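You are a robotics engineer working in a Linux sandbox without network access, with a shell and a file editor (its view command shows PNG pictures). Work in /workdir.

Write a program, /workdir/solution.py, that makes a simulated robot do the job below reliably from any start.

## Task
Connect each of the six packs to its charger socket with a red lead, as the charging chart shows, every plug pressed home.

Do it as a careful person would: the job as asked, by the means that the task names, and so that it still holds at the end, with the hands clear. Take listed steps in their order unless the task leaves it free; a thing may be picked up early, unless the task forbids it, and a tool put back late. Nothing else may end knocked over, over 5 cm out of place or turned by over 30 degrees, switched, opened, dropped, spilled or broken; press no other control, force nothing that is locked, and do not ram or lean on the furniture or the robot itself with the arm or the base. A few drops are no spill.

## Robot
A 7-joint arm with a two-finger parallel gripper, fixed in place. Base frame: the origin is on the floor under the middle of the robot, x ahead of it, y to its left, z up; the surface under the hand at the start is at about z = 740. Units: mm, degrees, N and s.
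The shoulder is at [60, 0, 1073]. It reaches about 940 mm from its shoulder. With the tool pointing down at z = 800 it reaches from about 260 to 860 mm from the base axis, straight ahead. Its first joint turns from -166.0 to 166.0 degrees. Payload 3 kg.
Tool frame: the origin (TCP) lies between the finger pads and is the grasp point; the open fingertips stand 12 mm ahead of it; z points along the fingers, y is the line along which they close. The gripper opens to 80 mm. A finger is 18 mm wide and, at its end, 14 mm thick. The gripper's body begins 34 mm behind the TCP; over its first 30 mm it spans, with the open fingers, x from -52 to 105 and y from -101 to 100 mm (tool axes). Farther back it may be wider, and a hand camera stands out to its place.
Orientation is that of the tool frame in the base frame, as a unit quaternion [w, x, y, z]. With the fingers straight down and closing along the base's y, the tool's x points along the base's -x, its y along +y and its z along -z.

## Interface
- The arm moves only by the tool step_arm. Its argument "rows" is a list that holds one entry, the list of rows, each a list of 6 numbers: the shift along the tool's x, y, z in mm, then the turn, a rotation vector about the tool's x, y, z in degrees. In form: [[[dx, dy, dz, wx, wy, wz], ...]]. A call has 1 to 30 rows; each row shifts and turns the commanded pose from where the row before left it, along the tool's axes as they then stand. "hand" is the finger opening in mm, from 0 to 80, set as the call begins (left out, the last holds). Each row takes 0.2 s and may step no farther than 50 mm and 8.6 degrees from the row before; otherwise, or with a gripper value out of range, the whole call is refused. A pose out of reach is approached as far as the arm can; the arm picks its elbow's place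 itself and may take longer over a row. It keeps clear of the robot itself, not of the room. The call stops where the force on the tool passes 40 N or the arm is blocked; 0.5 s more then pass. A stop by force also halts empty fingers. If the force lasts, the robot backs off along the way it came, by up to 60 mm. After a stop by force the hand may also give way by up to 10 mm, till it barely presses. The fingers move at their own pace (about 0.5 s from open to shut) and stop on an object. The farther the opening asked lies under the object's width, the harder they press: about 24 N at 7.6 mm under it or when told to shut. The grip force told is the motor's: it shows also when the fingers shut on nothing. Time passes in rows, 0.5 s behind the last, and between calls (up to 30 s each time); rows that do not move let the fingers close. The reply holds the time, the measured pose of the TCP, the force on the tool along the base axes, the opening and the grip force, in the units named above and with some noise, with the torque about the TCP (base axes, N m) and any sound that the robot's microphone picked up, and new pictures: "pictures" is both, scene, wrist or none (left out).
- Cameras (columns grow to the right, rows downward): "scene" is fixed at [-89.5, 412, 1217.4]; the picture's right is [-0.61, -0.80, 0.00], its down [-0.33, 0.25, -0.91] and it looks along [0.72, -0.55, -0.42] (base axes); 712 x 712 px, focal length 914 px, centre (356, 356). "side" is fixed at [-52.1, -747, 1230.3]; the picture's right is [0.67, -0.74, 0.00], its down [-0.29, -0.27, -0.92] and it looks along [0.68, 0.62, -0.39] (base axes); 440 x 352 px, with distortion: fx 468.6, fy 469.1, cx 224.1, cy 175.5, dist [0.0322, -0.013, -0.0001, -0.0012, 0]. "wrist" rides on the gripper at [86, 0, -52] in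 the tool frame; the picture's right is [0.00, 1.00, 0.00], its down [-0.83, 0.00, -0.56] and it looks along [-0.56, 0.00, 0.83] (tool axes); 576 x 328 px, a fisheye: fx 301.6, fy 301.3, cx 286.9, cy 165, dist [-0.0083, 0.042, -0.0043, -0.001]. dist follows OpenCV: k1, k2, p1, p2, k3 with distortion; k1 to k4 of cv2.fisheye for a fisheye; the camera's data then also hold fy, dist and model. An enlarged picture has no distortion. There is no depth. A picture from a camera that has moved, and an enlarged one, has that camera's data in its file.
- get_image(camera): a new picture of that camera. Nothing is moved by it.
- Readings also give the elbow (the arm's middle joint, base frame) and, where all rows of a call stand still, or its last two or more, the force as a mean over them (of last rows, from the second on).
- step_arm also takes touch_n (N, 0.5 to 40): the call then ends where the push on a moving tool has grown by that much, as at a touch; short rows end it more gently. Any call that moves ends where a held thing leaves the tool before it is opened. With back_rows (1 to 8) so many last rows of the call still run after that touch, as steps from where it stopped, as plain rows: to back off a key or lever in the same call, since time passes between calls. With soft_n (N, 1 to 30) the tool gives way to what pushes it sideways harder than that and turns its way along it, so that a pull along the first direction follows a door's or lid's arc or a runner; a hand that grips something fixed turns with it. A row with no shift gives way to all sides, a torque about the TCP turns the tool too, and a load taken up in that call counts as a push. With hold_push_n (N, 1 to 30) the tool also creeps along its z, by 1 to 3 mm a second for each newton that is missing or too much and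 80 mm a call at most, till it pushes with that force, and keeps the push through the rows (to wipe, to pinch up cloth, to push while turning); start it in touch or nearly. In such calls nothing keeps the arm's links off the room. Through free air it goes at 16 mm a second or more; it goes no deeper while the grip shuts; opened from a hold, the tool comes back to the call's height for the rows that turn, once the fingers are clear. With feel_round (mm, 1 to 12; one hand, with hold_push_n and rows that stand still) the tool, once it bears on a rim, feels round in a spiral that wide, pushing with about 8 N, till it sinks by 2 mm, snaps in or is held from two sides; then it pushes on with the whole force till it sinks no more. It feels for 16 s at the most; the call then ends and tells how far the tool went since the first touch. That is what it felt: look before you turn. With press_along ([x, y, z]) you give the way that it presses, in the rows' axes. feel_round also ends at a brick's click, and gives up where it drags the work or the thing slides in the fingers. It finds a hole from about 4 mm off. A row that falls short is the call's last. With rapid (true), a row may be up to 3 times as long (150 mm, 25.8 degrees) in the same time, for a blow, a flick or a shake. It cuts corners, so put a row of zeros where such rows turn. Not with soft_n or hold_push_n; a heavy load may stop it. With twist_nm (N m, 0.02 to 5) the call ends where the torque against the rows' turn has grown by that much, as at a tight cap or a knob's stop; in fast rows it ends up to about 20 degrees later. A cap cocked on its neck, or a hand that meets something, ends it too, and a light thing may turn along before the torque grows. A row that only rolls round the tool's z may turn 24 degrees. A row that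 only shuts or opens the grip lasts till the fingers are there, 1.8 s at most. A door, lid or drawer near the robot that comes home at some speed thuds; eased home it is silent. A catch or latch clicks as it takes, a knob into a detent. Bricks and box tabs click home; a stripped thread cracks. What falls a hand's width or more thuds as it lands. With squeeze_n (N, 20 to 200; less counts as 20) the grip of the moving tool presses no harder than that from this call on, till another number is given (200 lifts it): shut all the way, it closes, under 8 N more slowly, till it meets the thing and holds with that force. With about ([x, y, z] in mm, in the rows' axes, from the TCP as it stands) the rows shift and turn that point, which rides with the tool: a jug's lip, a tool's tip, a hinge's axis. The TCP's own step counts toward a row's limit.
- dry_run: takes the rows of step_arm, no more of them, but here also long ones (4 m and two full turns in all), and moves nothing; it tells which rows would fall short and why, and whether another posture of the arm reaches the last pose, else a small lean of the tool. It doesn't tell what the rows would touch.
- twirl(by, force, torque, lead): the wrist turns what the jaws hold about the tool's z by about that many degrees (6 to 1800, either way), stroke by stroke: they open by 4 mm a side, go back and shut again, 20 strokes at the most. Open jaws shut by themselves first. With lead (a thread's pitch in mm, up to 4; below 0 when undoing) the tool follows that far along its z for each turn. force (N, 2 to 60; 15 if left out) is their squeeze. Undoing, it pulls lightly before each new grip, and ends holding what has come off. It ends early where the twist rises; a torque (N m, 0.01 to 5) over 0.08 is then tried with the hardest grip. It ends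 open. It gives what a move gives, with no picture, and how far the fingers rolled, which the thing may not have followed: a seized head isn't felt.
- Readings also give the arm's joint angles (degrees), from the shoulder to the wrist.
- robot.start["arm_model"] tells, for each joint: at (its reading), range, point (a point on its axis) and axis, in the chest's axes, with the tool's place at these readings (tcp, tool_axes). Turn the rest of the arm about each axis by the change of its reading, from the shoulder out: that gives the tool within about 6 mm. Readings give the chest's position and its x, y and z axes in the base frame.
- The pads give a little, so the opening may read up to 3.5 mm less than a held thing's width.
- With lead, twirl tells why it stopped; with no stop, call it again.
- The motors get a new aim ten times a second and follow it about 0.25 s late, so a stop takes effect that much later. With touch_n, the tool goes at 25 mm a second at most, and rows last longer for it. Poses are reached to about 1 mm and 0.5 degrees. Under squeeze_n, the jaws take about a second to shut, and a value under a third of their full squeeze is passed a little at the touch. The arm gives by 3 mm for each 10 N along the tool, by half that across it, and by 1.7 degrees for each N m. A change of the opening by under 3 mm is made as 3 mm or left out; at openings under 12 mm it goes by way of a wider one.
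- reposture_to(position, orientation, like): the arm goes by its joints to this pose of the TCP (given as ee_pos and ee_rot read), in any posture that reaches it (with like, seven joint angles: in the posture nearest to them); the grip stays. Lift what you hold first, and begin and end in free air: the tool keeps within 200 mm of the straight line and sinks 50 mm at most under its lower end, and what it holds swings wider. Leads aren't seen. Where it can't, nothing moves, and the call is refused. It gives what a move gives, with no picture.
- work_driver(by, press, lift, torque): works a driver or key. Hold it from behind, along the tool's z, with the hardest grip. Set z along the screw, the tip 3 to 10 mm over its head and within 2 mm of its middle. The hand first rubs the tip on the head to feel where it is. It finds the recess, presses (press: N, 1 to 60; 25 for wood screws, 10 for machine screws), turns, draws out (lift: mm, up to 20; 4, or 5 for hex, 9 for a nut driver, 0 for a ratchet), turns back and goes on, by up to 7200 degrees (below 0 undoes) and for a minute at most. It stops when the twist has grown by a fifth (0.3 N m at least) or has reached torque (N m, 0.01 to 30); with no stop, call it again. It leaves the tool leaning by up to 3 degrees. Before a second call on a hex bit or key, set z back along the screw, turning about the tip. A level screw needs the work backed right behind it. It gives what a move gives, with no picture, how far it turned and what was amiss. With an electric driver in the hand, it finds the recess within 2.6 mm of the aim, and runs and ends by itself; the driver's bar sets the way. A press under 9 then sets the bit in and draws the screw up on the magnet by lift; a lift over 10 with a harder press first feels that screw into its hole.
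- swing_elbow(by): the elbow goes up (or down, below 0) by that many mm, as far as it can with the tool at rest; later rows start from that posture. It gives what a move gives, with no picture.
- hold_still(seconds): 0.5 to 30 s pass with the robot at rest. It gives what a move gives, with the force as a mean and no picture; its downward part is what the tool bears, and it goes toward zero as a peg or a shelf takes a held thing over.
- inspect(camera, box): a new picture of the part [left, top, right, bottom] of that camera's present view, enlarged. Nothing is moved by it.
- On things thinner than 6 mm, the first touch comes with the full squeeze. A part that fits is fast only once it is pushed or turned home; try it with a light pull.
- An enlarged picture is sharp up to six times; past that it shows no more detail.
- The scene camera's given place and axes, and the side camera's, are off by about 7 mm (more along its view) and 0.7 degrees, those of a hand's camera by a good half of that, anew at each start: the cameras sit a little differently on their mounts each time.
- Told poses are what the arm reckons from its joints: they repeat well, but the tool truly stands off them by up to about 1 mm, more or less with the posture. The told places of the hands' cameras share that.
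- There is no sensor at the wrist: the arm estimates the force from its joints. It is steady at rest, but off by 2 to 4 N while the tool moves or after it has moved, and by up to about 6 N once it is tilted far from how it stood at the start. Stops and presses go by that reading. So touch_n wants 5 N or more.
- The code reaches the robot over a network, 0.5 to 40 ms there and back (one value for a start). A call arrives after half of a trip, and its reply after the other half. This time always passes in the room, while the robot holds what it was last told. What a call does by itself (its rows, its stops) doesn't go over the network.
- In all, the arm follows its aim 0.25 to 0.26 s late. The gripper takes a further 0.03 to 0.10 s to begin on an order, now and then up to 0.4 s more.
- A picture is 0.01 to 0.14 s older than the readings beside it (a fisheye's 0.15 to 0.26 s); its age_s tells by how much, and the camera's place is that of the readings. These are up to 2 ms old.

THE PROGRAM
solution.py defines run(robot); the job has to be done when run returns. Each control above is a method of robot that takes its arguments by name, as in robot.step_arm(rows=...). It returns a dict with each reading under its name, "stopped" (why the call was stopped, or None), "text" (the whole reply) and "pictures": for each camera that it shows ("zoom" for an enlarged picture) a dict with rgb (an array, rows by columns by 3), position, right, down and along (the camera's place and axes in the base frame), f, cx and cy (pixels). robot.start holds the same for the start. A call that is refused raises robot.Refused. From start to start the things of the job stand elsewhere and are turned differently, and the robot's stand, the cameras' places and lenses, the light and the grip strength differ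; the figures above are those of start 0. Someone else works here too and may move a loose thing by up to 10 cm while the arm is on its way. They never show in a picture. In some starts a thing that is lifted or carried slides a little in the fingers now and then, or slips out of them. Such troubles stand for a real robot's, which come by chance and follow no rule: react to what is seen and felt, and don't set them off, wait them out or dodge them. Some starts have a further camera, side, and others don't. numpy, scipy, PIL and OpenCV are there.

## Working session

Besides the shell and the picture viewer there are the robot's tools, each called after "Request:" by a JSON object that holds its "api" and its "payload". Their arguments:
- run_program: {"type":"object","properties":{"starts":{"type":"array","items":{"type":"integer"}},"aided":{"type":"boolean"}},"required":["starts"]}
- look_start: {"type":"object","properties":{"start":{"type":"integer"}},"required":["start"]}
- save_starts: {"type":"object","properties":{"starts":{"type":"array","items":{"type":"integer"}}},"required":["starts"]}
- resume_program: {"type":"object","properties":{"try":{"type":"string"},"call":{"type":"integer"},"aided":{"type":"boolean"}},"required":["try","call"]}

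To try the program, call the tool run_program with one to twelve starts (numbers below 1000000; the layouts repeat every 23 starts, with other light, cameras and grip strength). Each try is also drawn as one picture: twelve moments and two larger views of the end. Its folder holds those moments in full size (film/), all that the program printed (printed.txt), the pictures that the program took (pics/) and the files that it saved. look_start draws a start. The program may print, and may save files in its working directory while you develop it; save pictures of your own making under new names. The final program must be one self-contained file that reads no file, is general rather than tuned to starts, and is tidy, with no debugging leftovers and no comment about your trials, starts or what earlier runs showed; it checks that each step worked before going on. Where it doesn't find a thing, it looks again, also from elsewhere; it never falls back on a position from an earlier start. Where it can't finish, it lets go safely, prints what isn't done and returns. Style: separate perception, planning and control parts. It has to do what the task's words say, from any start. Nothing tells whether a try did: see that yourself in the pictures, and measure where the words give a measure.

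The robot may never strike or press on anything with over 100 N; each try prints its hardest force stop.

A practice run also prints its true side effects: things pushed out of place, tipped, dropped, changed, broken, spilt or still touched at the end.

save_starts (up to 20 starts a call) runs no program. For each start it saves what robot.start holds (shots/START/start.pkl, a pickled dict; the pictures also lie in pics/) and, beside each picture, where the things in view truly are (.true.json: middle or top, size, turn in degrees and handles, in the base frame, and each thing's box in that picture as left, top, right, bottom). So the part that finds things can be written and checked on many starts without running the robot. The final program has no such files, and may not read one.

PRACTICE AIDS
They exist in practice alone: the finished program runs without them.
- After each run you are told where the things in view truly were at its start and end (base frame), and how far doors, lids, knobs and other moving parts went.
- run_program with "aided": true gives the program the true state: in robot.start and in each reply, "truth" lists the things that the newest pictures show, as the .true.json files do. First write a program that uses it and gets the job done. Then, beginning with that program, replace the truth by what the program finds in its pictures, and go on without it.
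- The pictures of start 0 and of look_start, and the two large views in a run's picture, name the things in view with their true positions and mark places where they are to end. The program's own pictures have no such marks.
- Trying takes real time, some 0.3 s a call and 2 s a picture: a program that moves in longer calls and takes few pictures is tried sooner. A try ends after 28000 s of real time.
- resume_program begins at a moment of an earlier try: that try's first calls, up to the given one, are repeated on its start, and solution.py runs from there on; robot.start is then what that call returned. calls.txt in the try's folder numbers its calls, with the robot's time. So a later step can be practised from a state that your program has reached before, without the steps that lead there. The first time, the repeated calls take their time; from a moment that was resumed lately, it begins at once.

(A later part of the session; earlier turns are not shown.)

View /workdir/v/a.png

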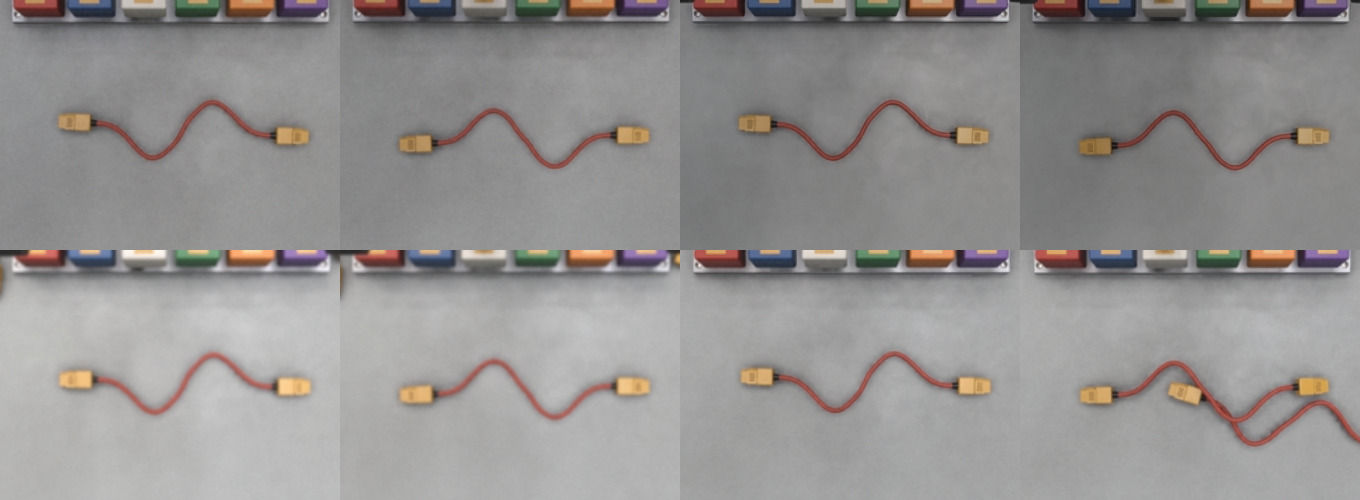

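```bash
cd /workdir; ls; wc -l src/*.py dev/*.py; cat dev/build.sh; cat src/a_head.py src/b_view.py
```

```text
__pycache__
dev
pics
runs
shots
solution.py
src
start0
v
  148 src/a_head.py
   90 src/b_view.py
   98 src/c_station.py
  277 src/d_plugs.py
   50 src/e_chart.py
   73 src/f_cables.py
  182 src/g_plan.py
  106 src/h_arm.py
  251 src/i_skills.py
   94 src/j_job.py
   48 dev/ba0.py
   48 dev/ba1.py
   49 dev/ba2.py
   80 dev/base.py
   23 dev/heldcheck.py
   84 dev/hook.py
   32 dev/lib.py
   18 dev/mont.py
    1 dev/none.py
   11 dev/show.py
   15 dev/t_a.py
  173 dev/t_common.py
   99 dev/t_one.py
   21 dev/t_survey.py
   29 dev/t_two.py
 2100 total
#!/bin/bash
# build.sh test.py  -> dev build; build.sh -> final
cd /workdir
if [ -z "$1" ]; then cat src/*.py > solution.py; else cat src/*.py dev/hook.py "$@" > solution.py; fi
python3 -m py_compile solution.py
"""Connect six battery packs to their charger sockets, as the charging chart shows.

The plugs lie flat and the sockets face up.  So each plug is gripped across its
width, swivelled upright in the fingers against the front of a pack, measured in
the hand and pressed into its socket.

Lengths are in mm and angles in degrees.  After the survey everything is told in
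the station frame: origin on the table under the middle of the row of pack
sockets, x towards the charger, y to the left, z up.  A tool pose is a position,
a heading (the way the tool's x, and so its camera, points) and a tilt (by which
the fingers point towards the heading).
"""
import itertools
from dataclasses import dataclass

import cv2
import numpy as np
from scipy import ndimage
from scipy.optimize import least_squares, linear_sum_assignment
from scipy.spatial.transform import Rotation

# ---------------------------------------------------------------------------
# Shapes of the things and of the hand
# ---------------------------------------------------------------------------

TABLE_GUESS = 740.0
PITCH = 50.0
ROW_GAP = 97.3
PACK_TOP = 33.0
CHARGER_TOP = 51.0
PACK_FRONT = -17.0
CHARGER_BACK = 165.0
SOCKET_RIM = (16.1, 8.8)
# Lowest and highest corners of the packs, their strap, their plate, the charger, its feet and the chart.
STATION_BOXES = [((PACK_FRONT, -146, 0), (57, 146, PACK_TOP)), ((21, -160, 0), (31, 160, 40)),
                 ((-26, -163, 0), (66, 163, 4)), ((76, -153, 0), (CHARGER_BACK, 153, CHARGER_TOP)),
                 ((108, -178, 0), (137, 178, 7)), ((275, -700, 0), (500, 400, 0.5))]
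WORK_REACH = (330.0, 520.0)

# A plug's frame has its origin at the tip, x out of the nose and y across the width.
# Its parts: from x, to x, width, thickness, chamfer of the +y side, radius of the edges.
PLUG_PARTS = ((-9.0, 0.0, 13.6, 6.6, 1.4, 1.0),
              (-19.0, -7.1, 15.7, 7.4, 1.9, 0.0),
              (-32.2, -16.5, 16.8, 9.6, 0.0, 1.2))
PLUG_LENGTH, PLUG_WIDTH, PLUG_THICKNESS = 32.2, 17.0, 10.0
BOOT_END, BOOT_RADIUS = 38.7, 3.9
CABLE_RADIUS = 2.4
CABLE_LENGTH = 215.0
GRIP_BEHIND_TIP = 24.5
HOME_DEPTH = 8.3

CAMERA_AT = np.array([86.0, 0.0, -52.0])
CAMERA_ALONG = np.array([-0.562, 0.0, 0.827])
SHOULDER = np.array([60.0, 0.0, 1073.0])
TRAVEL_HEIGHT = 175.0
STEEPEST_TILT = 46.0
GIVE = 0.35  # mm by which the arm gives for each newton
UP = np.array([0.0, 0.0, 1.0])


class Trouble(Exception):
    """A step did not work."""


# ---------------------------------------------------------------------------
# Geometry
# ---------------------------------------------------------------------------

def vec(*values):
    return np.array(values, float)


def unit(v):
    return v / (np.linalg.norm(v, axis=-1, keepdims=True) + 1e-12)


def turn(rotvec):
    return Rotation.from_rotvec(rotvec, degrees=True).as_matrix()


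def towards(heading):
    return vec(np.cos(np.radians(heading)), np.sin(np.radians(heading)), 0)


def heading_of(v):
    return float(np.degrees(np.arctan2(v[1], v[0])))


def nearest_turn(angle, to):
    """The angle, give or take whole turns, that lies nearest to another."""
    return angle + 360 * round((to - angle) / 360)


def box_distance(points, boxes):
    """How far each point lies from the nearest box; below zero inside it."""
    low, high = np.moveaxis(np.array(boxes, float), 1, 0)
    beyond = np.maximum(low - points[..., None, :], points[..., None, :] - high)
    return (np.linalg.norm(np.maximum(beyond, 0), axis=-1) + np.minimum(beyond.max(-1), 0)).min(-1)


def tool_axes(heading, tilt=0.0, lean=0.0):
    return Rotation.from_euler("ZYX", [heading, -tilt, 180 + lean], degrees=True).as_matrix()


def pose_at(place, heading, tilt=0.0, lean=0.0):
    return vec(*place, heading, tilt, lean)


def raised(pose, by):
    return pose + vec(0, 0, by, 0, 0, 0)


def at_level(pose, z):
    return raised(pose, z - pose[2])


@dataclass
class Frame:
    """A place and three axes (the columns of a matrix)."""
    origin: np.ndarray
    axes: np.ndarray

    def outward(self, points):
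        return np.asarray(points, float) @ self.axes.T + self.origin

    def inward(self, points):
        return (np.asarray(points, float) - self.origin) @ self.axes

    def carry(self, inner):
        return Frame(self.outward(inner.origin), self.axes @ inner.axes)

    def relative(self, outer):
        return Frame(self.inward(outer.origin), self.axes.T @ outer.axes)


def level_frame(x, y, z, heading):
    return Frame(vec(x, y, z), turn([0, 0, heading]))


def tool_frame(pose):
    return Frame(pose[:3], tool_axes(*pose[3:]))


def nominal_sockets():
    """The six pack sockets and the six charger sockets, each row from the left."""
    return np.array([[x, (2.5 - k) * PITCH, z]
                     for x, z in ((0, PACK_TOP), (ROW_GAP, CHARGER_TOP)) for k in range(6)])


# ---------------------------------------------------------------------------
# Perception: pictures
# ---------------------------------------------------------------------------

@dataclass
class View:
    """An enlarged picture of the hand camera, with the tool's pose as it was taken."""
    rgb: np.ndarray
    tool: Frame
    told: Frame
    focal: float
    centre: np.ndarray
    mount: np.ndarray

    def camera(self, mount=None):
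        """The camera's pose, put right by the measured error of its mount."""
        mount = self.mount if mount is None else mount
        return self.tool.carry(Frame(self.told.origin + mount[:3], turn(mount[3:]) @ self.told.axes))

    def project(self, points, mount=None):
        local = self.camera(mount).inward(points)
        return local[..., :2] / np.maximum(local[..., 2:], 1.0) * self.focal + self.centre

    def rays(self, pixels):
        flat = (np.asarray(pixels, float) - self.centre) / self.focal
        return np.concatenate([flat, np.ones_like(flat[..., :1])], -1) @ self.camera().axes.T

    def at_height(self, pixels, z):
        eye, rays = self.camera().origin, self.rays(pixels)
        return eye + rays * (z - eye[2]) / np.minimum(rays[..., 2:], -1e-3)

    def shows(self, pixels, margin=0):
        size = np.array(self.rgb.shape[1::-1])
        return ((pixels >= margin) & (pixels <= size - 1 - margin)).all(-1)

    def colours(self, points):
        return sample(self.rgb, self.project(points))


def sample(image, pixels):
    """The image's values at pixel positions of any shape; zero outside it."""
    flat = np.asarray(pixels, np.float32).reshape(-1, 2)
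    padded = np.zeros((-(-len(flat) // 1024) * 1024, 2), np.float32)
    padded[:len(flat)] = flat
    values = cv2.remap(image, padded.reshape(-1, 1024, 2), None, cv2.INTER_LINEAR)
    return values.reshape((-1,) + image.shape[2:])[:len(flat)].reshape(
        np.shape(pixels)[:-1] + image.shape[2:])


def ramp(values, low, high):
    return np.clip((values - low) / (high - low), 0, 1)


def white_balance(rgb):
    """Gains that make the table, which fills most of an overview, grey."""
    pixels = rgb.reshape(-1, 3).astype(np.float32)
    top = pixels.max(1)
    grey = pixels[(top > 70) & (top < 245) & (top - pixels.min(1) < 0.25 * top)]
    if len(grey) < 1000:
        return np.ones(3, np.float32)
    return np.median(grey.mean(1, keepdims=True) / grey, axis=0).astype(np.float32)


def hue_saturation(rgb):
    hsv = cv2.cvtColor(np.asarray(rgb, np.float32).reshape(-1, 1, 3), cv2.COLOR_RGB2HSV)
    hsv = hsv.reshape(np.shape(rgb))
    return (hsv[..., 0] + 60) % 360 - 60, hsv[..., 1] * hsv[..., 2] / (hsv[..., 2] + 8)


def yellowness(rgb):
    hue, saturation = hue_saturation(rgb)
    return (ramp(hue, 20, 29) * ramp(hue, 58, 50) * ramp(saturation, 0.25, 0.5)).astype(np.float32)


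def redness(rgb):
    hue, saturation = hue_saturation(rgb)
    return (ramp(hue, -25, -15) * ramp(hue, 22, 15) * ramp(saturation, 0.25, 0.5)).astype(np.float32)


def blobs(mask, least):
    """The pixels (column, row) of each connected part of a mask."""
    labels, _ = ndimage.label(mask)
    found = []
    for number, window in enumerate(ndimage.find_objects(labels), 1):
        rows, columns = np.nonzero(labels[window] == number)
        if len(rows) >= least:
            found.append(np.stack([columns + window[1].start, rows + window[0].start], 1).astype(float))
    return found
```

```bash
cd /workdir; cat src/g_plan.py src/h_arm.py
```

```text
# ---------------------------------------------------------------------------
# Planning: where the hand can be
# ---------------------------------------------------------------------------

def box_points(low, high, spacing):
    sides = [np.linspace(a, b, max(2, int((b - a) / spacing) + 1)) for a, b in zip(low, high)]
    return np.stack(np.meshgrid(*sides), -1).reshape(-1, 3)


HAND_BODY = np.concatenate([box_points(low, high, 10) for low, high in (
    ((-22, -102, -44), (22, 102, -34)), ((-32, -102, -100), (32, 102, -50)),
    ((-52, -20, -95), (-28, 20, -45)), ((73, -16, -70), (100, 16, -42)), ((-45, -45, -160), (45, 45, -100)))])
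FINGER = np.concatenate([box_points((-9, 0, -6), (9, 14, 12), 4.5), box_points((-10, 6, -34), (10, 26, -16), 6)])
PAD = box_points((-8.5, 0, -8.5), (8.5, 0, 8.5), 1)


def viewpoint(target, distance, heading, tilt):
    """The pose from which the hand camera looks at a point."""
    return pose_at(target - tool_axes(heading, tilt) @ (CAMERA_AT + distance * CAMERA_ALONG), heading, tilt)


class Site:
    """What is known of the station: its frame, its sockets and which of them hold a plug."""

    def __init__(self, frame, sockets):
        self.frame = frame
        self.sockets = sockets
        self.plugged = set()

    def plug_in(self, socket):
        """The frame of a plug that is home in a socket."""
        return Frame(self.sockets[socket] - HOME_DEPTH * UP, turn([0, 0, 90]) @ turn([0, 90, 0]))

    def headings(self, place):
        """The least and the greatest heading that the wrist allows at a place."""
        bearing = heading_of(self.frame.outward(place)) - heading_of(self.frame.axes[:, 0])
        return bearing + 70, bearing + 380

    def reaches(self, pose):
        tool = self.frame.carry(tool_frame(pose))
        wrist = tool.outward([0, 0, -207]) - 88 * towards(heading_of(tool.origin))
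        least, greatest = self.headings(pose[:3])
        return np.linalg.norm(wrist - SHOULDER) < 695 and np.hypot(*tool.origin[:2]) > 285 and least <= pose[3] <= greatest

    def room(self, pose, opening):
        """How far the hand keeps off the station and the plugs in it."""
        fingers = [(FINGER + [0, opening / 2, 0]) * [1, side, 1] for side in (-1, 1)]
        points = tool_frame(pose).outward(np.concatenate([HAND_BODY] + fingers))
        plugs = [(self.sockets[k] - [13, 10, 0], self.sockets[k] + [13, 10, 40]) for k in self.plugged]
        return box_distance(points[points[:, 2] < 130], STATION_BOXES + plugs).min()


def in_front(place):
    """Whether a place lies in the free part of the table, between the robot and the packs."""
    return -225 < place[0] < PACK_FRONT - 10 and abs(place[1]) < 215


# ---------------------------------------------------------------------------
# Planning: grasps
# ---------------------------------------------------------------------------

@dataclass
class Grasp:
    pose: np.ndarray
    opening: float
    width: float
    cost: float

    def swept(self):
        """Points just over the table that the fingers stand on or sweep as they shut."""
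        strip = box_points((-10, self.width / 2 + 3, 0), (10, self.opening / 2 + 15, 0), 2)
        place = tool_frame(self.pose).outward([0, 0, 10])
        return level_frame(*place[:2], 3, self.pose[3]).outward(np.concatenate([strip, strip * [1, -1, 1]]))


def fingertip_drop(axes, opening):
    """How far the lowest corner of the fingers lies under the TCP."""
    return abs(axes[2]) @ [9, opening / 2 + 14, 12]


def plug_grasps(plug, least_dip):
    """Ways to grip a plug with its nose dipping by at least so much in the hand, best first."""
    nose = plug.axes[:, 0]
    grasps = []
    for face, width, most_askew in ((1, PLUG_WIDTH, 20), (2, PLUG_THICKNESS, 30)):
        for swerve, lean in itertools.product(range(-48, 49, 6), (0, -12, 12)):
            heading = nearest_turn(heading_of(nose) + swerve, 225)
            pitch = np.degrees(np.arctan2(-nose[2], nose @ towards(heading)))
            tilt = np.clip(least_dip - pitch, 0, STEEPEST_TILT)
            axes = tool_axes(heading, tilt, lean)
            askew = np.degrees(np.arccos(min(1, abs(axes[:, 1] @ plug.axes[:, face]))))
            if askew > most_askew or pitch + tilt < least_dip - 8:
                continue
            opening = np.ptp(plug.outward(PLUG_CORNERS[1:]) @ axes[:, 1]) + 15
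            place = along_plug(plug, 27) - axes @ ([-5, 0, 7.5] if least_dip > 30 else [1, 0, 4])
            lift = max(0, fingertip_drop(axes, opening) + 0.4 - place[2])
            place = place + lift * (UP + 0.25 * towards(heading))
            if (along_plug(plug, 27) - place) @ axes[:, 2] < 11:
                cost = askew / most_askew + abs(swerve) / 60 + abs(lean) / 50 + lift / 20
                grasps.append(Grasp(pose_at(place, heading, tilt, lean), opening, width, cost))
    return sorted(grasps, key=lambda grasp: grasp.cost)


def cable_grasps(place, heading, opening):
    """Ways to pinch a cable that runs through a point along a heading, best first."""
    z = max(place[2] + 3, 12.4)
    return [Grasp(pose_at([*place[:2], z], nearest_turn(heading + swerve + back, 225)), opening, 2 * CABLE_RADIUS, abs(swerve) / 30)
            for swerve in (0, -15, 15, -30, 30) for back in (0, 180)]


def pinches_behind(plug):
    """Ways to pinch a lead's cable a little behind a plug."""
    heading = heading_of(plug.axes[:, 0])
    return [grasp for behind in (50, 56) for grasp in cable_grasps(along_plug(plug, behind), heading, 24)]


def seated_grasps(site, socket):
    """Ways to grip a plug that stands in a socket."""
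    place = along_plug(site.plug_in(socket), 29)
    return [Grasp(pose_at(place, heading), width + 14, width, 0)
            for heading, width in ((270, PLUG_WIDTH), (180, PLUG_THICKNESS))]


def first_possible(site, grasps):
    return next((grasp for grasp in grasps if site.reaches(grasp.pose) and site.reaches(raised(grasp.pose, 120))
                 and site.room(grasp.pose, grasp.opening) > 3), None)


# ---------------------------------------------------------------------------
# Planning: paths with a plug in the hand
# ---------------------------------------------------------------------------

def swivel_path(held, spot, heading, load):
    """Poses that stand a held plug's tip on a spot of the table and turn the hand upright over it."""
    count = int((93 - dip_of(held)) / 4) + 2
    step = turn([0, (dip_of(held) - 93) / count, 0])
    path = []
    for _ in range(count + 1):
        tilt = max(-30, dip_of(held) - 90)
        axes = tool_axes(heading, tilt)
        under = -(held.outward(PLUG_CORNERS[0]) @ axes[2]).min() + 1
        path.append(pose_at([*(spot[:2] - (axes @ held.origin)[:2]), under - load * GIVE], heading, tilt))
        pad = held.inward(PAD)
        touching = (abs(pad[:, 0] + GRIP_BEHIND_TIP) < 8) & (abs(pad[:, 1]) < 8.9) & (abs(pad[:, 2]) < 5.3)
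        pivot = PAD[touching].mean(0) if touching.any() else vec(-5, 0, 5)
        held = Frame(pivot + step @ (held.origin - pivot), step @ held.axes)
    return path


def over_socket(held, socket, heading):
    """The pose that stands a held plug upright with its tip in the mouth of a socket."""
    tilt = dip_of(held) - 90
    return pose_at(socket - tool_axes(heading, tilt) @ held.origin, heading, tilt)


def stirring(mouth):
    """Poses that stir a plug in a socket's mouth under a growing load, so that it finds the hole."""
    return [mouth + vec(-0.7 - 2.6 * np.sin(angle), 1.6 * np.cos(angle), -3.5 - angle / 4.2, 0, 0, 0)
            for angle in np.linspace(0, 6 * np.pi, 25)] + [mouth + vec(-1, 0, -8, 0, 0, 0)]


def tether_height(anchor, place):
    """How high the TCP may carry a plug whose lead is plugged in at the anchor."""
    apart = np.linalg.norm(place[:2] - anchor[:2])
    return min(anchor[2] + 20 + np.sqrt(max(138 ** 2 - max(apart - 15, 0) ** 2, 40 ** 2)), 170)


def orbit(anchor, start, goal):
    """Poses that take the free plug round the plugged one, the hand turning along with the lead."""
    ends = [pose[:3] - anchor for pose in (start, goal)]
    first = nearest_turn(heading_of(ends[0]), 180)
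    last = nearest_turn(heading_of(ends[1]), 0 if goal[3] < 180 else 360)
    radii = [np.linalg.norm(end[:2]) for end in ends]
    path = []
    for part in np.linspace(0, 1, 13)[1:]:
        azimuth = first + (last - first) * np.interp(part, [0, 0.2, 0.8, 1], [0, 0.08, 0.95, 1])
        place = anchor + towards(azimuth) * np.interp(part, [0, 0.25, 0.7, 1], [radii[0], 55, 55, radii[1]])
        angles = start[3:] + (goal[3:] - start[3:]) * min(1, part / 0.75)
        path.append(vec(*place[:2], tether_height(anchor, place), *angles))
    return path


# ---------------------------------------------------------------------------
# Control: the arm
# ---------------------------------------------------------------------------

class Arm:
    """Moves the tool through poses (x, y, z, heading, tilt, lean) of the working frame."""

    def __init__(self, robot):
        self.robot = robot
        self.frame = level_frame(0, 0, 0, 0)
        self.mount = np.zeros(6)
        self.gains = None
        self.sounds = []
        self.reply = robot.start
        self.aim = self.tool

    @property
    def tool(self):
        w, x, y, z = self.reply["ee_rot"]
        return self.frame.relative(Frame(vec(*self.reply["ee_pos"]), Rotation.from_quat([x, y, z, w]).as_matrix()))

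    @property
    def pose(self):
        """The commanded pose; its heading counts the turns of the wrist."""
        joints = self.reply["joint angles"]
        wound = 180 + joints[0] + joints[2] - joints[6] - heading_of(self.frame.axes[:, 0])
        heading, dip, roll = Rotation.from_matrix(self.aim.axes).as_euler("ZYX", degrees=True)
        return pose_at(self.aim.origin, nearest_turn(heading, wound), -dip, roll % 360 - 180)

    @property
    def force(self):
        return vec(*self.reply["force"]) @ self.frame.axes

    @property
    def opening(self):
        return self.reply["grip_width"]

    @property
    def holding(self):
        return 2.5 < self.opening < 25 and self.reply["gripper_force"] > 10

    def work_in(self, frame):
        """Make a frame, told in the present working frame, the working frame."""
        self.aim = frame.relative(self.aim)
        self.frame = self.frame.carry(frame)

    def _send(self, rows, end, **options):
        self.reply = self.robot.step_arm(rows=[rows], **options)
        self.sounds += str(self.reply.get("heard") or "").replace(",", " ").split()
        stopped = self.reply["stopped"]
        self.aim = self.tool if stopped or "hold_push_n" in options or "soft_n" in options else end
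        return stopped

    def move(self, *poses, step=40.0, swing=8.0, settle=0, **options):
        """Go through the poses in straight lines.  Returns why it stopped short, or None."""
        rows, aims, here = [], [self.aim], self.pose
        for pose in poses:
            change = pose - here
            count = int(max(np.linalg.norm(change[:3]) / step, abs(change[3:]).sum() / swing)) + 1
            for part in np.arange(1, count + 1) / count:
                wanted = aims[-1].relative(tool_frame(here + part * change))
                # The robot takes rows to a tenth; what is rounded off is made up in the next row.
                row = np.round([*wanted.origin, *Rotation.from_matrix(wanted.axes).as_rotvec(degrees=True)], 1)
                rows.append(row.tolist())
                aims.append(aims[-1].carry(Frame(row[:3], turn(row[3:]))))
            here = pose
        rows += [[0.0] * 6] * settle
        aims += aims[-1:] * settle
        for first in range(0, len(rows), 30):
            part = rows[first:first + 30]
            stopped = self._send(part, aims[first + len(part)], **options)
            if stopped:
                return stopped
        return None

    def go(self, *poses, **options):
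        """Go through the poses in free air, and make sure of getting there."""
        stopped = self.move(*poses, **options)
        if stopped:
            raise Trouble(f"the arm was stopped on its way ({stopped})")
        if np.linalg.norm(self.tool.origin - self.aim.origin) > 6:
            self.aim = self.tool
            raise Trouble("the arm fell short")

    def stay(self, rows=1, **options):
        return self._send([[0.0] * 6] * rows, self.aim, **options)

    def look(self, size, at=(288, 164)):
        """An enlarged picture of a square of the hand camera's view."""
        half = size // 2
        box = [max(at[0] - half, 0), max(at[1] - half, 0), min(at[0] + half, 576), min(at[1] + half, 328)]
        picture = self.robot.inspect(camera="wrist", box=box)["pictures"]["zoom"]
        if self.gains is None:
            self.gains = white_balance(picture["rgb"])
        axes = Rotation.from_matrix(np.array([picture[key] for key in ("right", "down", "along")]).T).as_matrix()
        told = self.tool.relative(self.frame.relative(Frame(vec(*picture["position"]), axes)))
        return View(picture["rgb"].astype(np.float32) * self.gains, self.tool, told,
                    picture["f"], vec(picture["cx"], picture["cy"]), self.mount)

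    def travel(self, goal, **options):
        """Go to a pose over the top of the leads."""
        here = self.pose
        way = [at_level(pose, TRAVEL_HEIGHT) for pose in (here, goal) if pose[2] < TRAVEL_HEIGHT]
        self.go(*way, goal, **options)
```

```bash
cd /workdir; cat src/i_skills.py src/j_job.py
```

```text
# ---------------------------------------------------------------------------
# Control: looking
# ---------------------------------------------------------------------------

def look_at(arm, site, target, distance, size, heading=180.0, tilt=30.0):
    """A view of a place, from as near to the wanted pose as the arm reaches."""
    heading = np.clip(heading, *np.add(site.headings(target), (12, -12)))
    poses = (viewpoint(target, distance * nearer, heading + swerve, tilt - less)
             for nearer in (1, 0.9) for swerve in (0, -25, 25) for less in (0, 10, 20, 30, 40))
    pose = next((pose for pose in poses if site.reaches(pose)), None)
    if pose is None:
        raise Trouble("a place that has to be looked at is out of reach")
    arm.travel(pose, settle=3, hand=80)
    return arm.look(size)


def find_site(arm):
    """Look round till the station is found, and measure it."""
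    scene = arm.robot.start["pictures"]["scene"]
    watched = scene["position"] + scene["along"] * (TABLE_GUESS - scene["position"][2]) / scene["along"][2]
    for swerve, away in itertools.product((0, 25, -25, 50, -50), (560, 480)):
        bearing = heading_of(watched) + swerve
        arm.move(viewpoint(towards(bearing) * away + UP * TABLE_GUESS, 410, 180 + bearing, 34), settle=2, hand=80)
        station = find_station(arm.look(440), TABLE_GUESS)
        if station is not None:
            arm.work_in(station)
            return measure_site(arm)
    raise Trouble("the charger and the packs are not to be seen")


def measure_site(arm):
    """Measure the sockets, and with them the camera's mount, from all round."""
    for shift in (0, 25, -25):
        views = []
        for y, distance, heading, tilt in ((0, 320, 180, 34), (0, 280, 95, 34), (0, 240, 95, 0),
                                           (0, 280, 270, 40), (60, 190, 270, 0), (-70, 190, 270, 0)):
            arm.move(viewpoint(vec(ROW_GAP / 2, y + shift, 40), distance, heading, tilt), settle=3)
            views.append(arm.look(280))
        found = calibrate(views, level_frame(0, 0, 0, 0))
        if found is not None:
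            arm.mount, station, sockets = found
            arm.work_in(station)
            return Site(arm.frame, sockets)
    raise Trouble("the sockets could not be measured")


def read_chart(arm, site):
    """For each pack the socket that the chart gives it."""
    for y, z in ((0, 300), (70, 330), (-70, 330), (0, 360)):
        packs = pack_colours(look_at(arm, site, vec(0, y / 2, PACK_TOP), z + 20, 328))
        arm.travel(pose_at((90, y, z), 180, -14), settle=3)
        swatches = chart_colours(arm.look(440))
        numbers = None if swatches is None else match_colours(packs, swatches)
        if numbers is not None:
            return [6 + number for number in numbers]
    raise Trouble("the chart could not be read")


def measure_plug(arm, site, rough):
    """A plug's frame from two close views, given roughly where it is."""
    middle = middle_of(rough)
    heading = np.clip(nearest_turn(heading_of(rough.axes[:, 0]), 225), *np.add(site.headings(middle), (50, -50)))
    outlines = []
    for swerve in sorted((-38, 38), key=lambda swerve: abs(heading + swerve - arm.pose[3])):
        outline = outline_at(look_at(arm, site, middle, 275, 110, heading + swerve, 0), middle, 22)
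        if outline is None:
            raise Trouble("a plug is no longer where it was seen")
        outlines.append(outline)
    plug, miss = fit_anyhow(outlines, meeting_point(outlines))
    if miss > 1.0 or not -3 < lowest_point(plug) < 70:
        raise Trouble("a plug is not seen clearly")
    return plug


def measure_held(arm):
    """The plug in the hand, in the tool's frame."""
    for _ in range(2):
        arm.stay(2)
        if arm.opening < 6.5:
            raise Trouble("the plug has slipped out of the fingers")
        held = fit_held(arm.look(138, at=(287, 259)), arm.opening)
        if held is not None:
            return held
        arm.go(arm.pose + vec(-20, 0, 10, 0, 0, 0))
    raise Trouble("the plug in the hand is not seen clearly")


# ---------------------------------------------------------------------------
# Control: handling
# ---------------------------------------------------------------------------

def pick(arm, grasp):
    """Lower the open fingers round a thing and shut them on it."""
    arm.travel(raised(grasp.pose, 60), hand=grasp.opening)
    arm.go(raised(grasp.pose, 14), step=15)
    arm.move(grasp.pose, step=4, touch_n=7)
    if arm.tool.origin[2] > grasp.pose[2] + 4:
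        raise Trouble("the fingers came down on something")
    arm.stay(4, hand=0)
    if not grasp.width - 3.5 < arm.opening < grasp.width + 3:
        raise Trouble("the fingers did not shut on what they were meant to")


def let_go(arm):
    """Open the fingers a little and take the hand straight up."""
    arm.stay(3, hand=min(arm.opening + 16, 80))
    arm.go(raised(arm.pose, 30), step=10)
    arm.go(at_level(arm.pose, max(arm.pose[2], TRAVEL_HEIGHT)), step=20)


def lay_out(arm, grasp):
    """Take a loose lead to the free part of the table and lay it down along the packs."""
    pick(arm, grasp)
    by_plug = grasp.width > 2 * CABLE_RADIUS
    start, end = (120, -110) if by_plug else (-120, 80)
    x, y = grasp.pose[:2]
    heading = 270 if by_plug else grasp.pose[3]
    arm.go(at_level(grasp.pose, 90), pose_at((min(x, -150), y, 170), grasp.pose[3]),
           pose_at((-150, y * 0.7, 270), heading), pose_at((-135, start, 270), heading), step=22, settle=2)
    down = pose_at((-135, end, 0), heading, *grasp.pose[4:])
    down[2] = fingertip_drop(tool_frame(down).axes, arm.opening) + 1
    arm.go(raised(down, 14), step=18)
    arm.move(down, step=4, touch_n=7)
    let_go(arm)


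def stand_up(arm, site):
    """Swivel the plug that has just been gripped upright in the fingers, with its tip on the table."""
    here = arm.pose
    spot = vec(min(here[0], -110), np.clip(here[1], -130, 150), 0)
    heading = next((heading for heading in (here[3], 180) if all(
        site.room(pose_at((*spot[:2], 26), heading, tilt), 17) > 12 for tilt in (-30, 0))), 180)
    lookout = pose_at((*spot[:2], 60), heading, 15)
    arm.go(at_level(here, 50), lookout, step=15)
    held, load = measure_held(arm), 12.0
    for _ in range(5):
        if dip_of(held) > 85 or held.origin[2] < 22:
            break
        path = swivel_path(held, spot, heading, load)
        arm.go(raised(path[0], 14), step=15)
        arm.move(*path, step=3, swing=5)
        arm.go(raised(path[-1], 15), lookout, step=15)
        before, held = held, measure_held(arm)
        if dip_of(held) - dip_of(before) < 0.5 * (90 - dip_of(before)):
            load += 3.5
    if dip_of(held) < 80 or held.origin[2] < 22:
        raise Trouble("the plug would not stand upright in the fingers")
    return held


def push_down(arm, force, unloaded):
    """Lower the tool till it bears so much more than unloaded.  Returns the height it has then."""
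    for _ in range(10):
        missing = force + unloaded - arm.force[2]
        if missing < 1.5 or arm.move(raised(arm.pose, -np.clip(missing * GIVE, 1, 4)), step=2):
            break
    return arm.tool.origin[2]


def press_home(arm, mouth):
    """From above a socket, find its hole with the held plug and press the plug in till it snaps."""
    for dx, dy in ((0, 0), (0, 2.2), (0, -2.2), (1.8, 0), (-1.8, 0)):
        aim = mouth + vec(dx, dy, 0, 0, 0, 0)
        arm.go(raised(aim, 20), step=12)
        arm.go(raised(aim, 3), step=5, settle=1)
        unloaded = arm.force[2]
        arm.sounds.clear()
        arm.move(raised(aim, -3), step=2)
        touch = arm.tool.origin[2]
        arm.move(*stirring(aim))
        sunk = touch - push_down(arm, 17, unloaded)
        print('   peck', dx, dy, f"touch {touch - mouth[2]:.1f} sunk {sunk:.1f}", arm.tool.origin - aim[:3], arm.sounds)
        for force in (21, 26) if sunk > 2 or "snap" in arm.sounds else ():
            push_down(arm, force, unloaded)
            if "snap" in arm.sounds:
                arm.move(at_level(arm.pose, arm.tool.origin[2] - 1), step=4)
                return
        arm.move(raised(aim, 10), step=4)
    raise Trouble("a plug would not go into its socket")


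def measure_upright(arm):
    held = measure_held(arm)
    if abs(dip_of(held) - 90) > 11 or held.origin[2] < 22:
        raise Trouble("the plug has shifted in the fingers")
    return held


def plug_into_pack(arm, site, pack):
    """Let the lead hang, trail it up to a pack from the front and press the held plug in."""
    socket = site.sockets[pack]
    arm.go(at_level(arm.pose, max(arm.pose[2], 120)), pose_at((-155, socket[1] - 20, 250), 270), step=25, settle=2)
    arm.go(pose_at((-60, socket[1] - 10, 90), 270), step=15)
    press_home(arm, over_socket(measure_upright(arm), socket, 270))
    site.plugged.add(pack)
    let_go(arm)


def plug_into_charger(arm, site, held, pack, socket):
    """Carry a lead's free plug round its pack to the charger and press it in, or bring it back."""
    anchor, target = site.sockets[pack], site.sockets[socket]
    heading = (270 if target[1] < anchor[1] else 90) if across_width(held) else 360
    way = [arm.pose] + orbit(anchor, arm.pose, over_socket(held, target, heading))
    arm.go(*way, step=12, swing=6)
    try:
        press_home(arm, over_socket(measure_upright(arm), target, heading))
    except Trouble:
        if arm.holding:
            arm.go(*way[::-1], step=12, swing=6)
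        raise
    site.plugged.add(socket)
    let_go(arm)


def draw_forward(arm, site, pack, plug):
    """Take a lead's free plug farther from the packs, by its cable."""
    grasp = first_possible(site, pinches_behind(plug))
    if grasp is None:
        raise Trouble("the hand has no room at a lead's free end")
    pick(arm, grasp)
    anchor = site.sockets[pack]
    angle = np.clip(180 - heading_of(grasp.pose[:3] - anchor) % 360, -25, 25)
    down = pose_at(anchor + turn([0, 0, angle]) @ (grasp.pose[:3] - anchor), grasp.pose[3] + angle)
    arm.go(raised(grasp.pose, 15), raised(down, 15), down, step=8, settle=3)
    let_go(arm)


def unplug(arm, site, socket):
    """Pull a plug out of its socket and lift its lead clear of the others."""
    site.plugged.discard(socket)
    grasp = seated_grasps(site, socket)[0]
    try:
        pick(arm, grasp)
    except Trouble:
        site.plugged.add(socket)
        raise
    arm.go(raised(grasp.pose, 20), step=4)
    arm.go(at_level(grasp.pose, 300), step=15)


def free_the_hand(arm, site):
    """Put down in front of the packs whatever the hand holds, and take the hand up."""
    here = arm.pose
    if arm.holding:
        spot = pose_at((np.clip(here[0], -150, -100), np.clip(here[1], -170, 170), 0), here[3])
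        arm.move(raised(here, 20), at_level(spot, here[2] + 20), at_level(spot, 55), step=15)
        arm.move(at_level(spot, 14), step=5, touch_n=6)
    arm.stay(3, hand=min(arm.opening + 16, 80))
    arm.move(at_level(arm.pose, max(arm.pose[2], TRAVEL_HEIGHT)), step=12)


# ---------------------------------------------------------------------------
# The job
# ---------------------------------------------------------------------------

def best_hold(site, view, plugs):
    """The best way to take one of the loose leads in a view, and the plug if it is by a plug."""
    holds = []
    for plug in plugs:
        grasp = first_possible(site, plug_grasps(plug, 12))
        if grasp is not None and clutter(view, grasp.swept()) < 0.03:
            holds.append((grasp.cost + grasp.pose[0] / 100, grasp, plug))
    for place, heading in cable_stretches(view):
        grasp = first_possible(site, cable_grasps(place, heading, 20))
        if grasp is not None and clutter(view, grasp.swept()) < 0.02:
            holds.append((2.5 + grasp.cost + grasp.pose[0] / 100, grasp, None))
    return min(holds, key=lambda hold: hold[0])[1:] if holds else (None, None)


def steep_grasp(site, plug):
    """A grasp after which a plug can be stood upright; None if the hand has no room for one."""
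    return first_possible(site, (plug_grasps(plug, 56) if plug.axes[2, 0] < -0.3 else []) + plug_grasps(plug, 48))


def take_loose_lead(arm, site, side):
    for _ in range(4):
        view = look_at(arm, site, vec(-110, 0, 0), 370, 440)
        plugs = [plug for plug in loose_plugs(view) if in_front(middle_of(plug)) and abs(plug.origin[1]) < 165]
        for plug in sorted(plugs, key=lambda plug: plug.origin[1]):
            grasp = steep_grasp(site, plug) and steep_grasp(site, measure_plug(arm, site, plug))
            if grasp:
                return pick(arm, grasp)
        grasp = None
        if plugs:
            grasp, plug = best_hold(site, view, plugs)
        for y in (side * 260, -side * 260):
            if grasp is None:
                view = look_at(arm, site, vec(50, y, 0), 370, 328)
                grasp, plug = best_hold(site, view, loose_plugs(view))
        if grasp is None:
            raise Trouble("no loose lead is found")
        lay_out(arm, grasp)
    raise Trouble("no lead could be laid out")


def find_free_end(arm, site, pack):
    """The free plug of the lead that is plugged into a pack; None if it is not on the table."""
    anchor = site.sockets[pack]
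    for shift, heading in ((30, 180), (60, 140), (-30, 220)):
        view = look_at(arm, site, vec(-80, anchor[1] + shift, 20), 340, 328, heading, 20)
        plugs = [plug for plug in loose_plugs(view) if np.linalg.norm(plug.origin - anchor) < 260]
        lengths = [cable_between(view, site.plug_in(pack), plug) for plug in plugs]
        if np.isfinite(lengths).any():
            return measure_plug(arm, site, plugs[int(np.argmin(lengths))])
    return None


def take_free_end(arm, site, pack):
    for _ in range(4):
        plug = find_free_end(arm, site, pack)
        if plug is None:
            unplug(arm, site, pack)
            plug_into_pack(arm, site, pack)
        elif grasp := steep_grasp(site, plug):
            return pick(arm, grasp)
        else:
            draw_forward(arm, site, pack, plug)
    raise Trouble("the free end of a lead could not be gripped")


def connect(arm, site, pack, socket, side):
    for _ in range(4):
        try:
            if pack not in site.plugged:
                take_loose_lead(arm, site, side)
                stand_up(arm, site)
                plug_into_pack(arm, site, pack)
            if socket not in site.plugged:
                take_free_end(arm, site, pack)
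                plug_into_charger(arm, site, stand_up(arm, site), pack, socket)
            return
        except Trouble as trouble:
            print(f"Pack {pack + 1}: {trouble}.")
            free_the_hand(arm, site)
    raise Trouble("given up")


def run(robot):
    arm = Arm(robot)
    site = find_site(arm)
    chart = read_chart(arm, site)
    for pack, side in ((2, 1), (3, -1), (1, 1), (4, -1), (0, 1), (5, -1)):
        connect(arm, site, pack, chart[pack], side)
```

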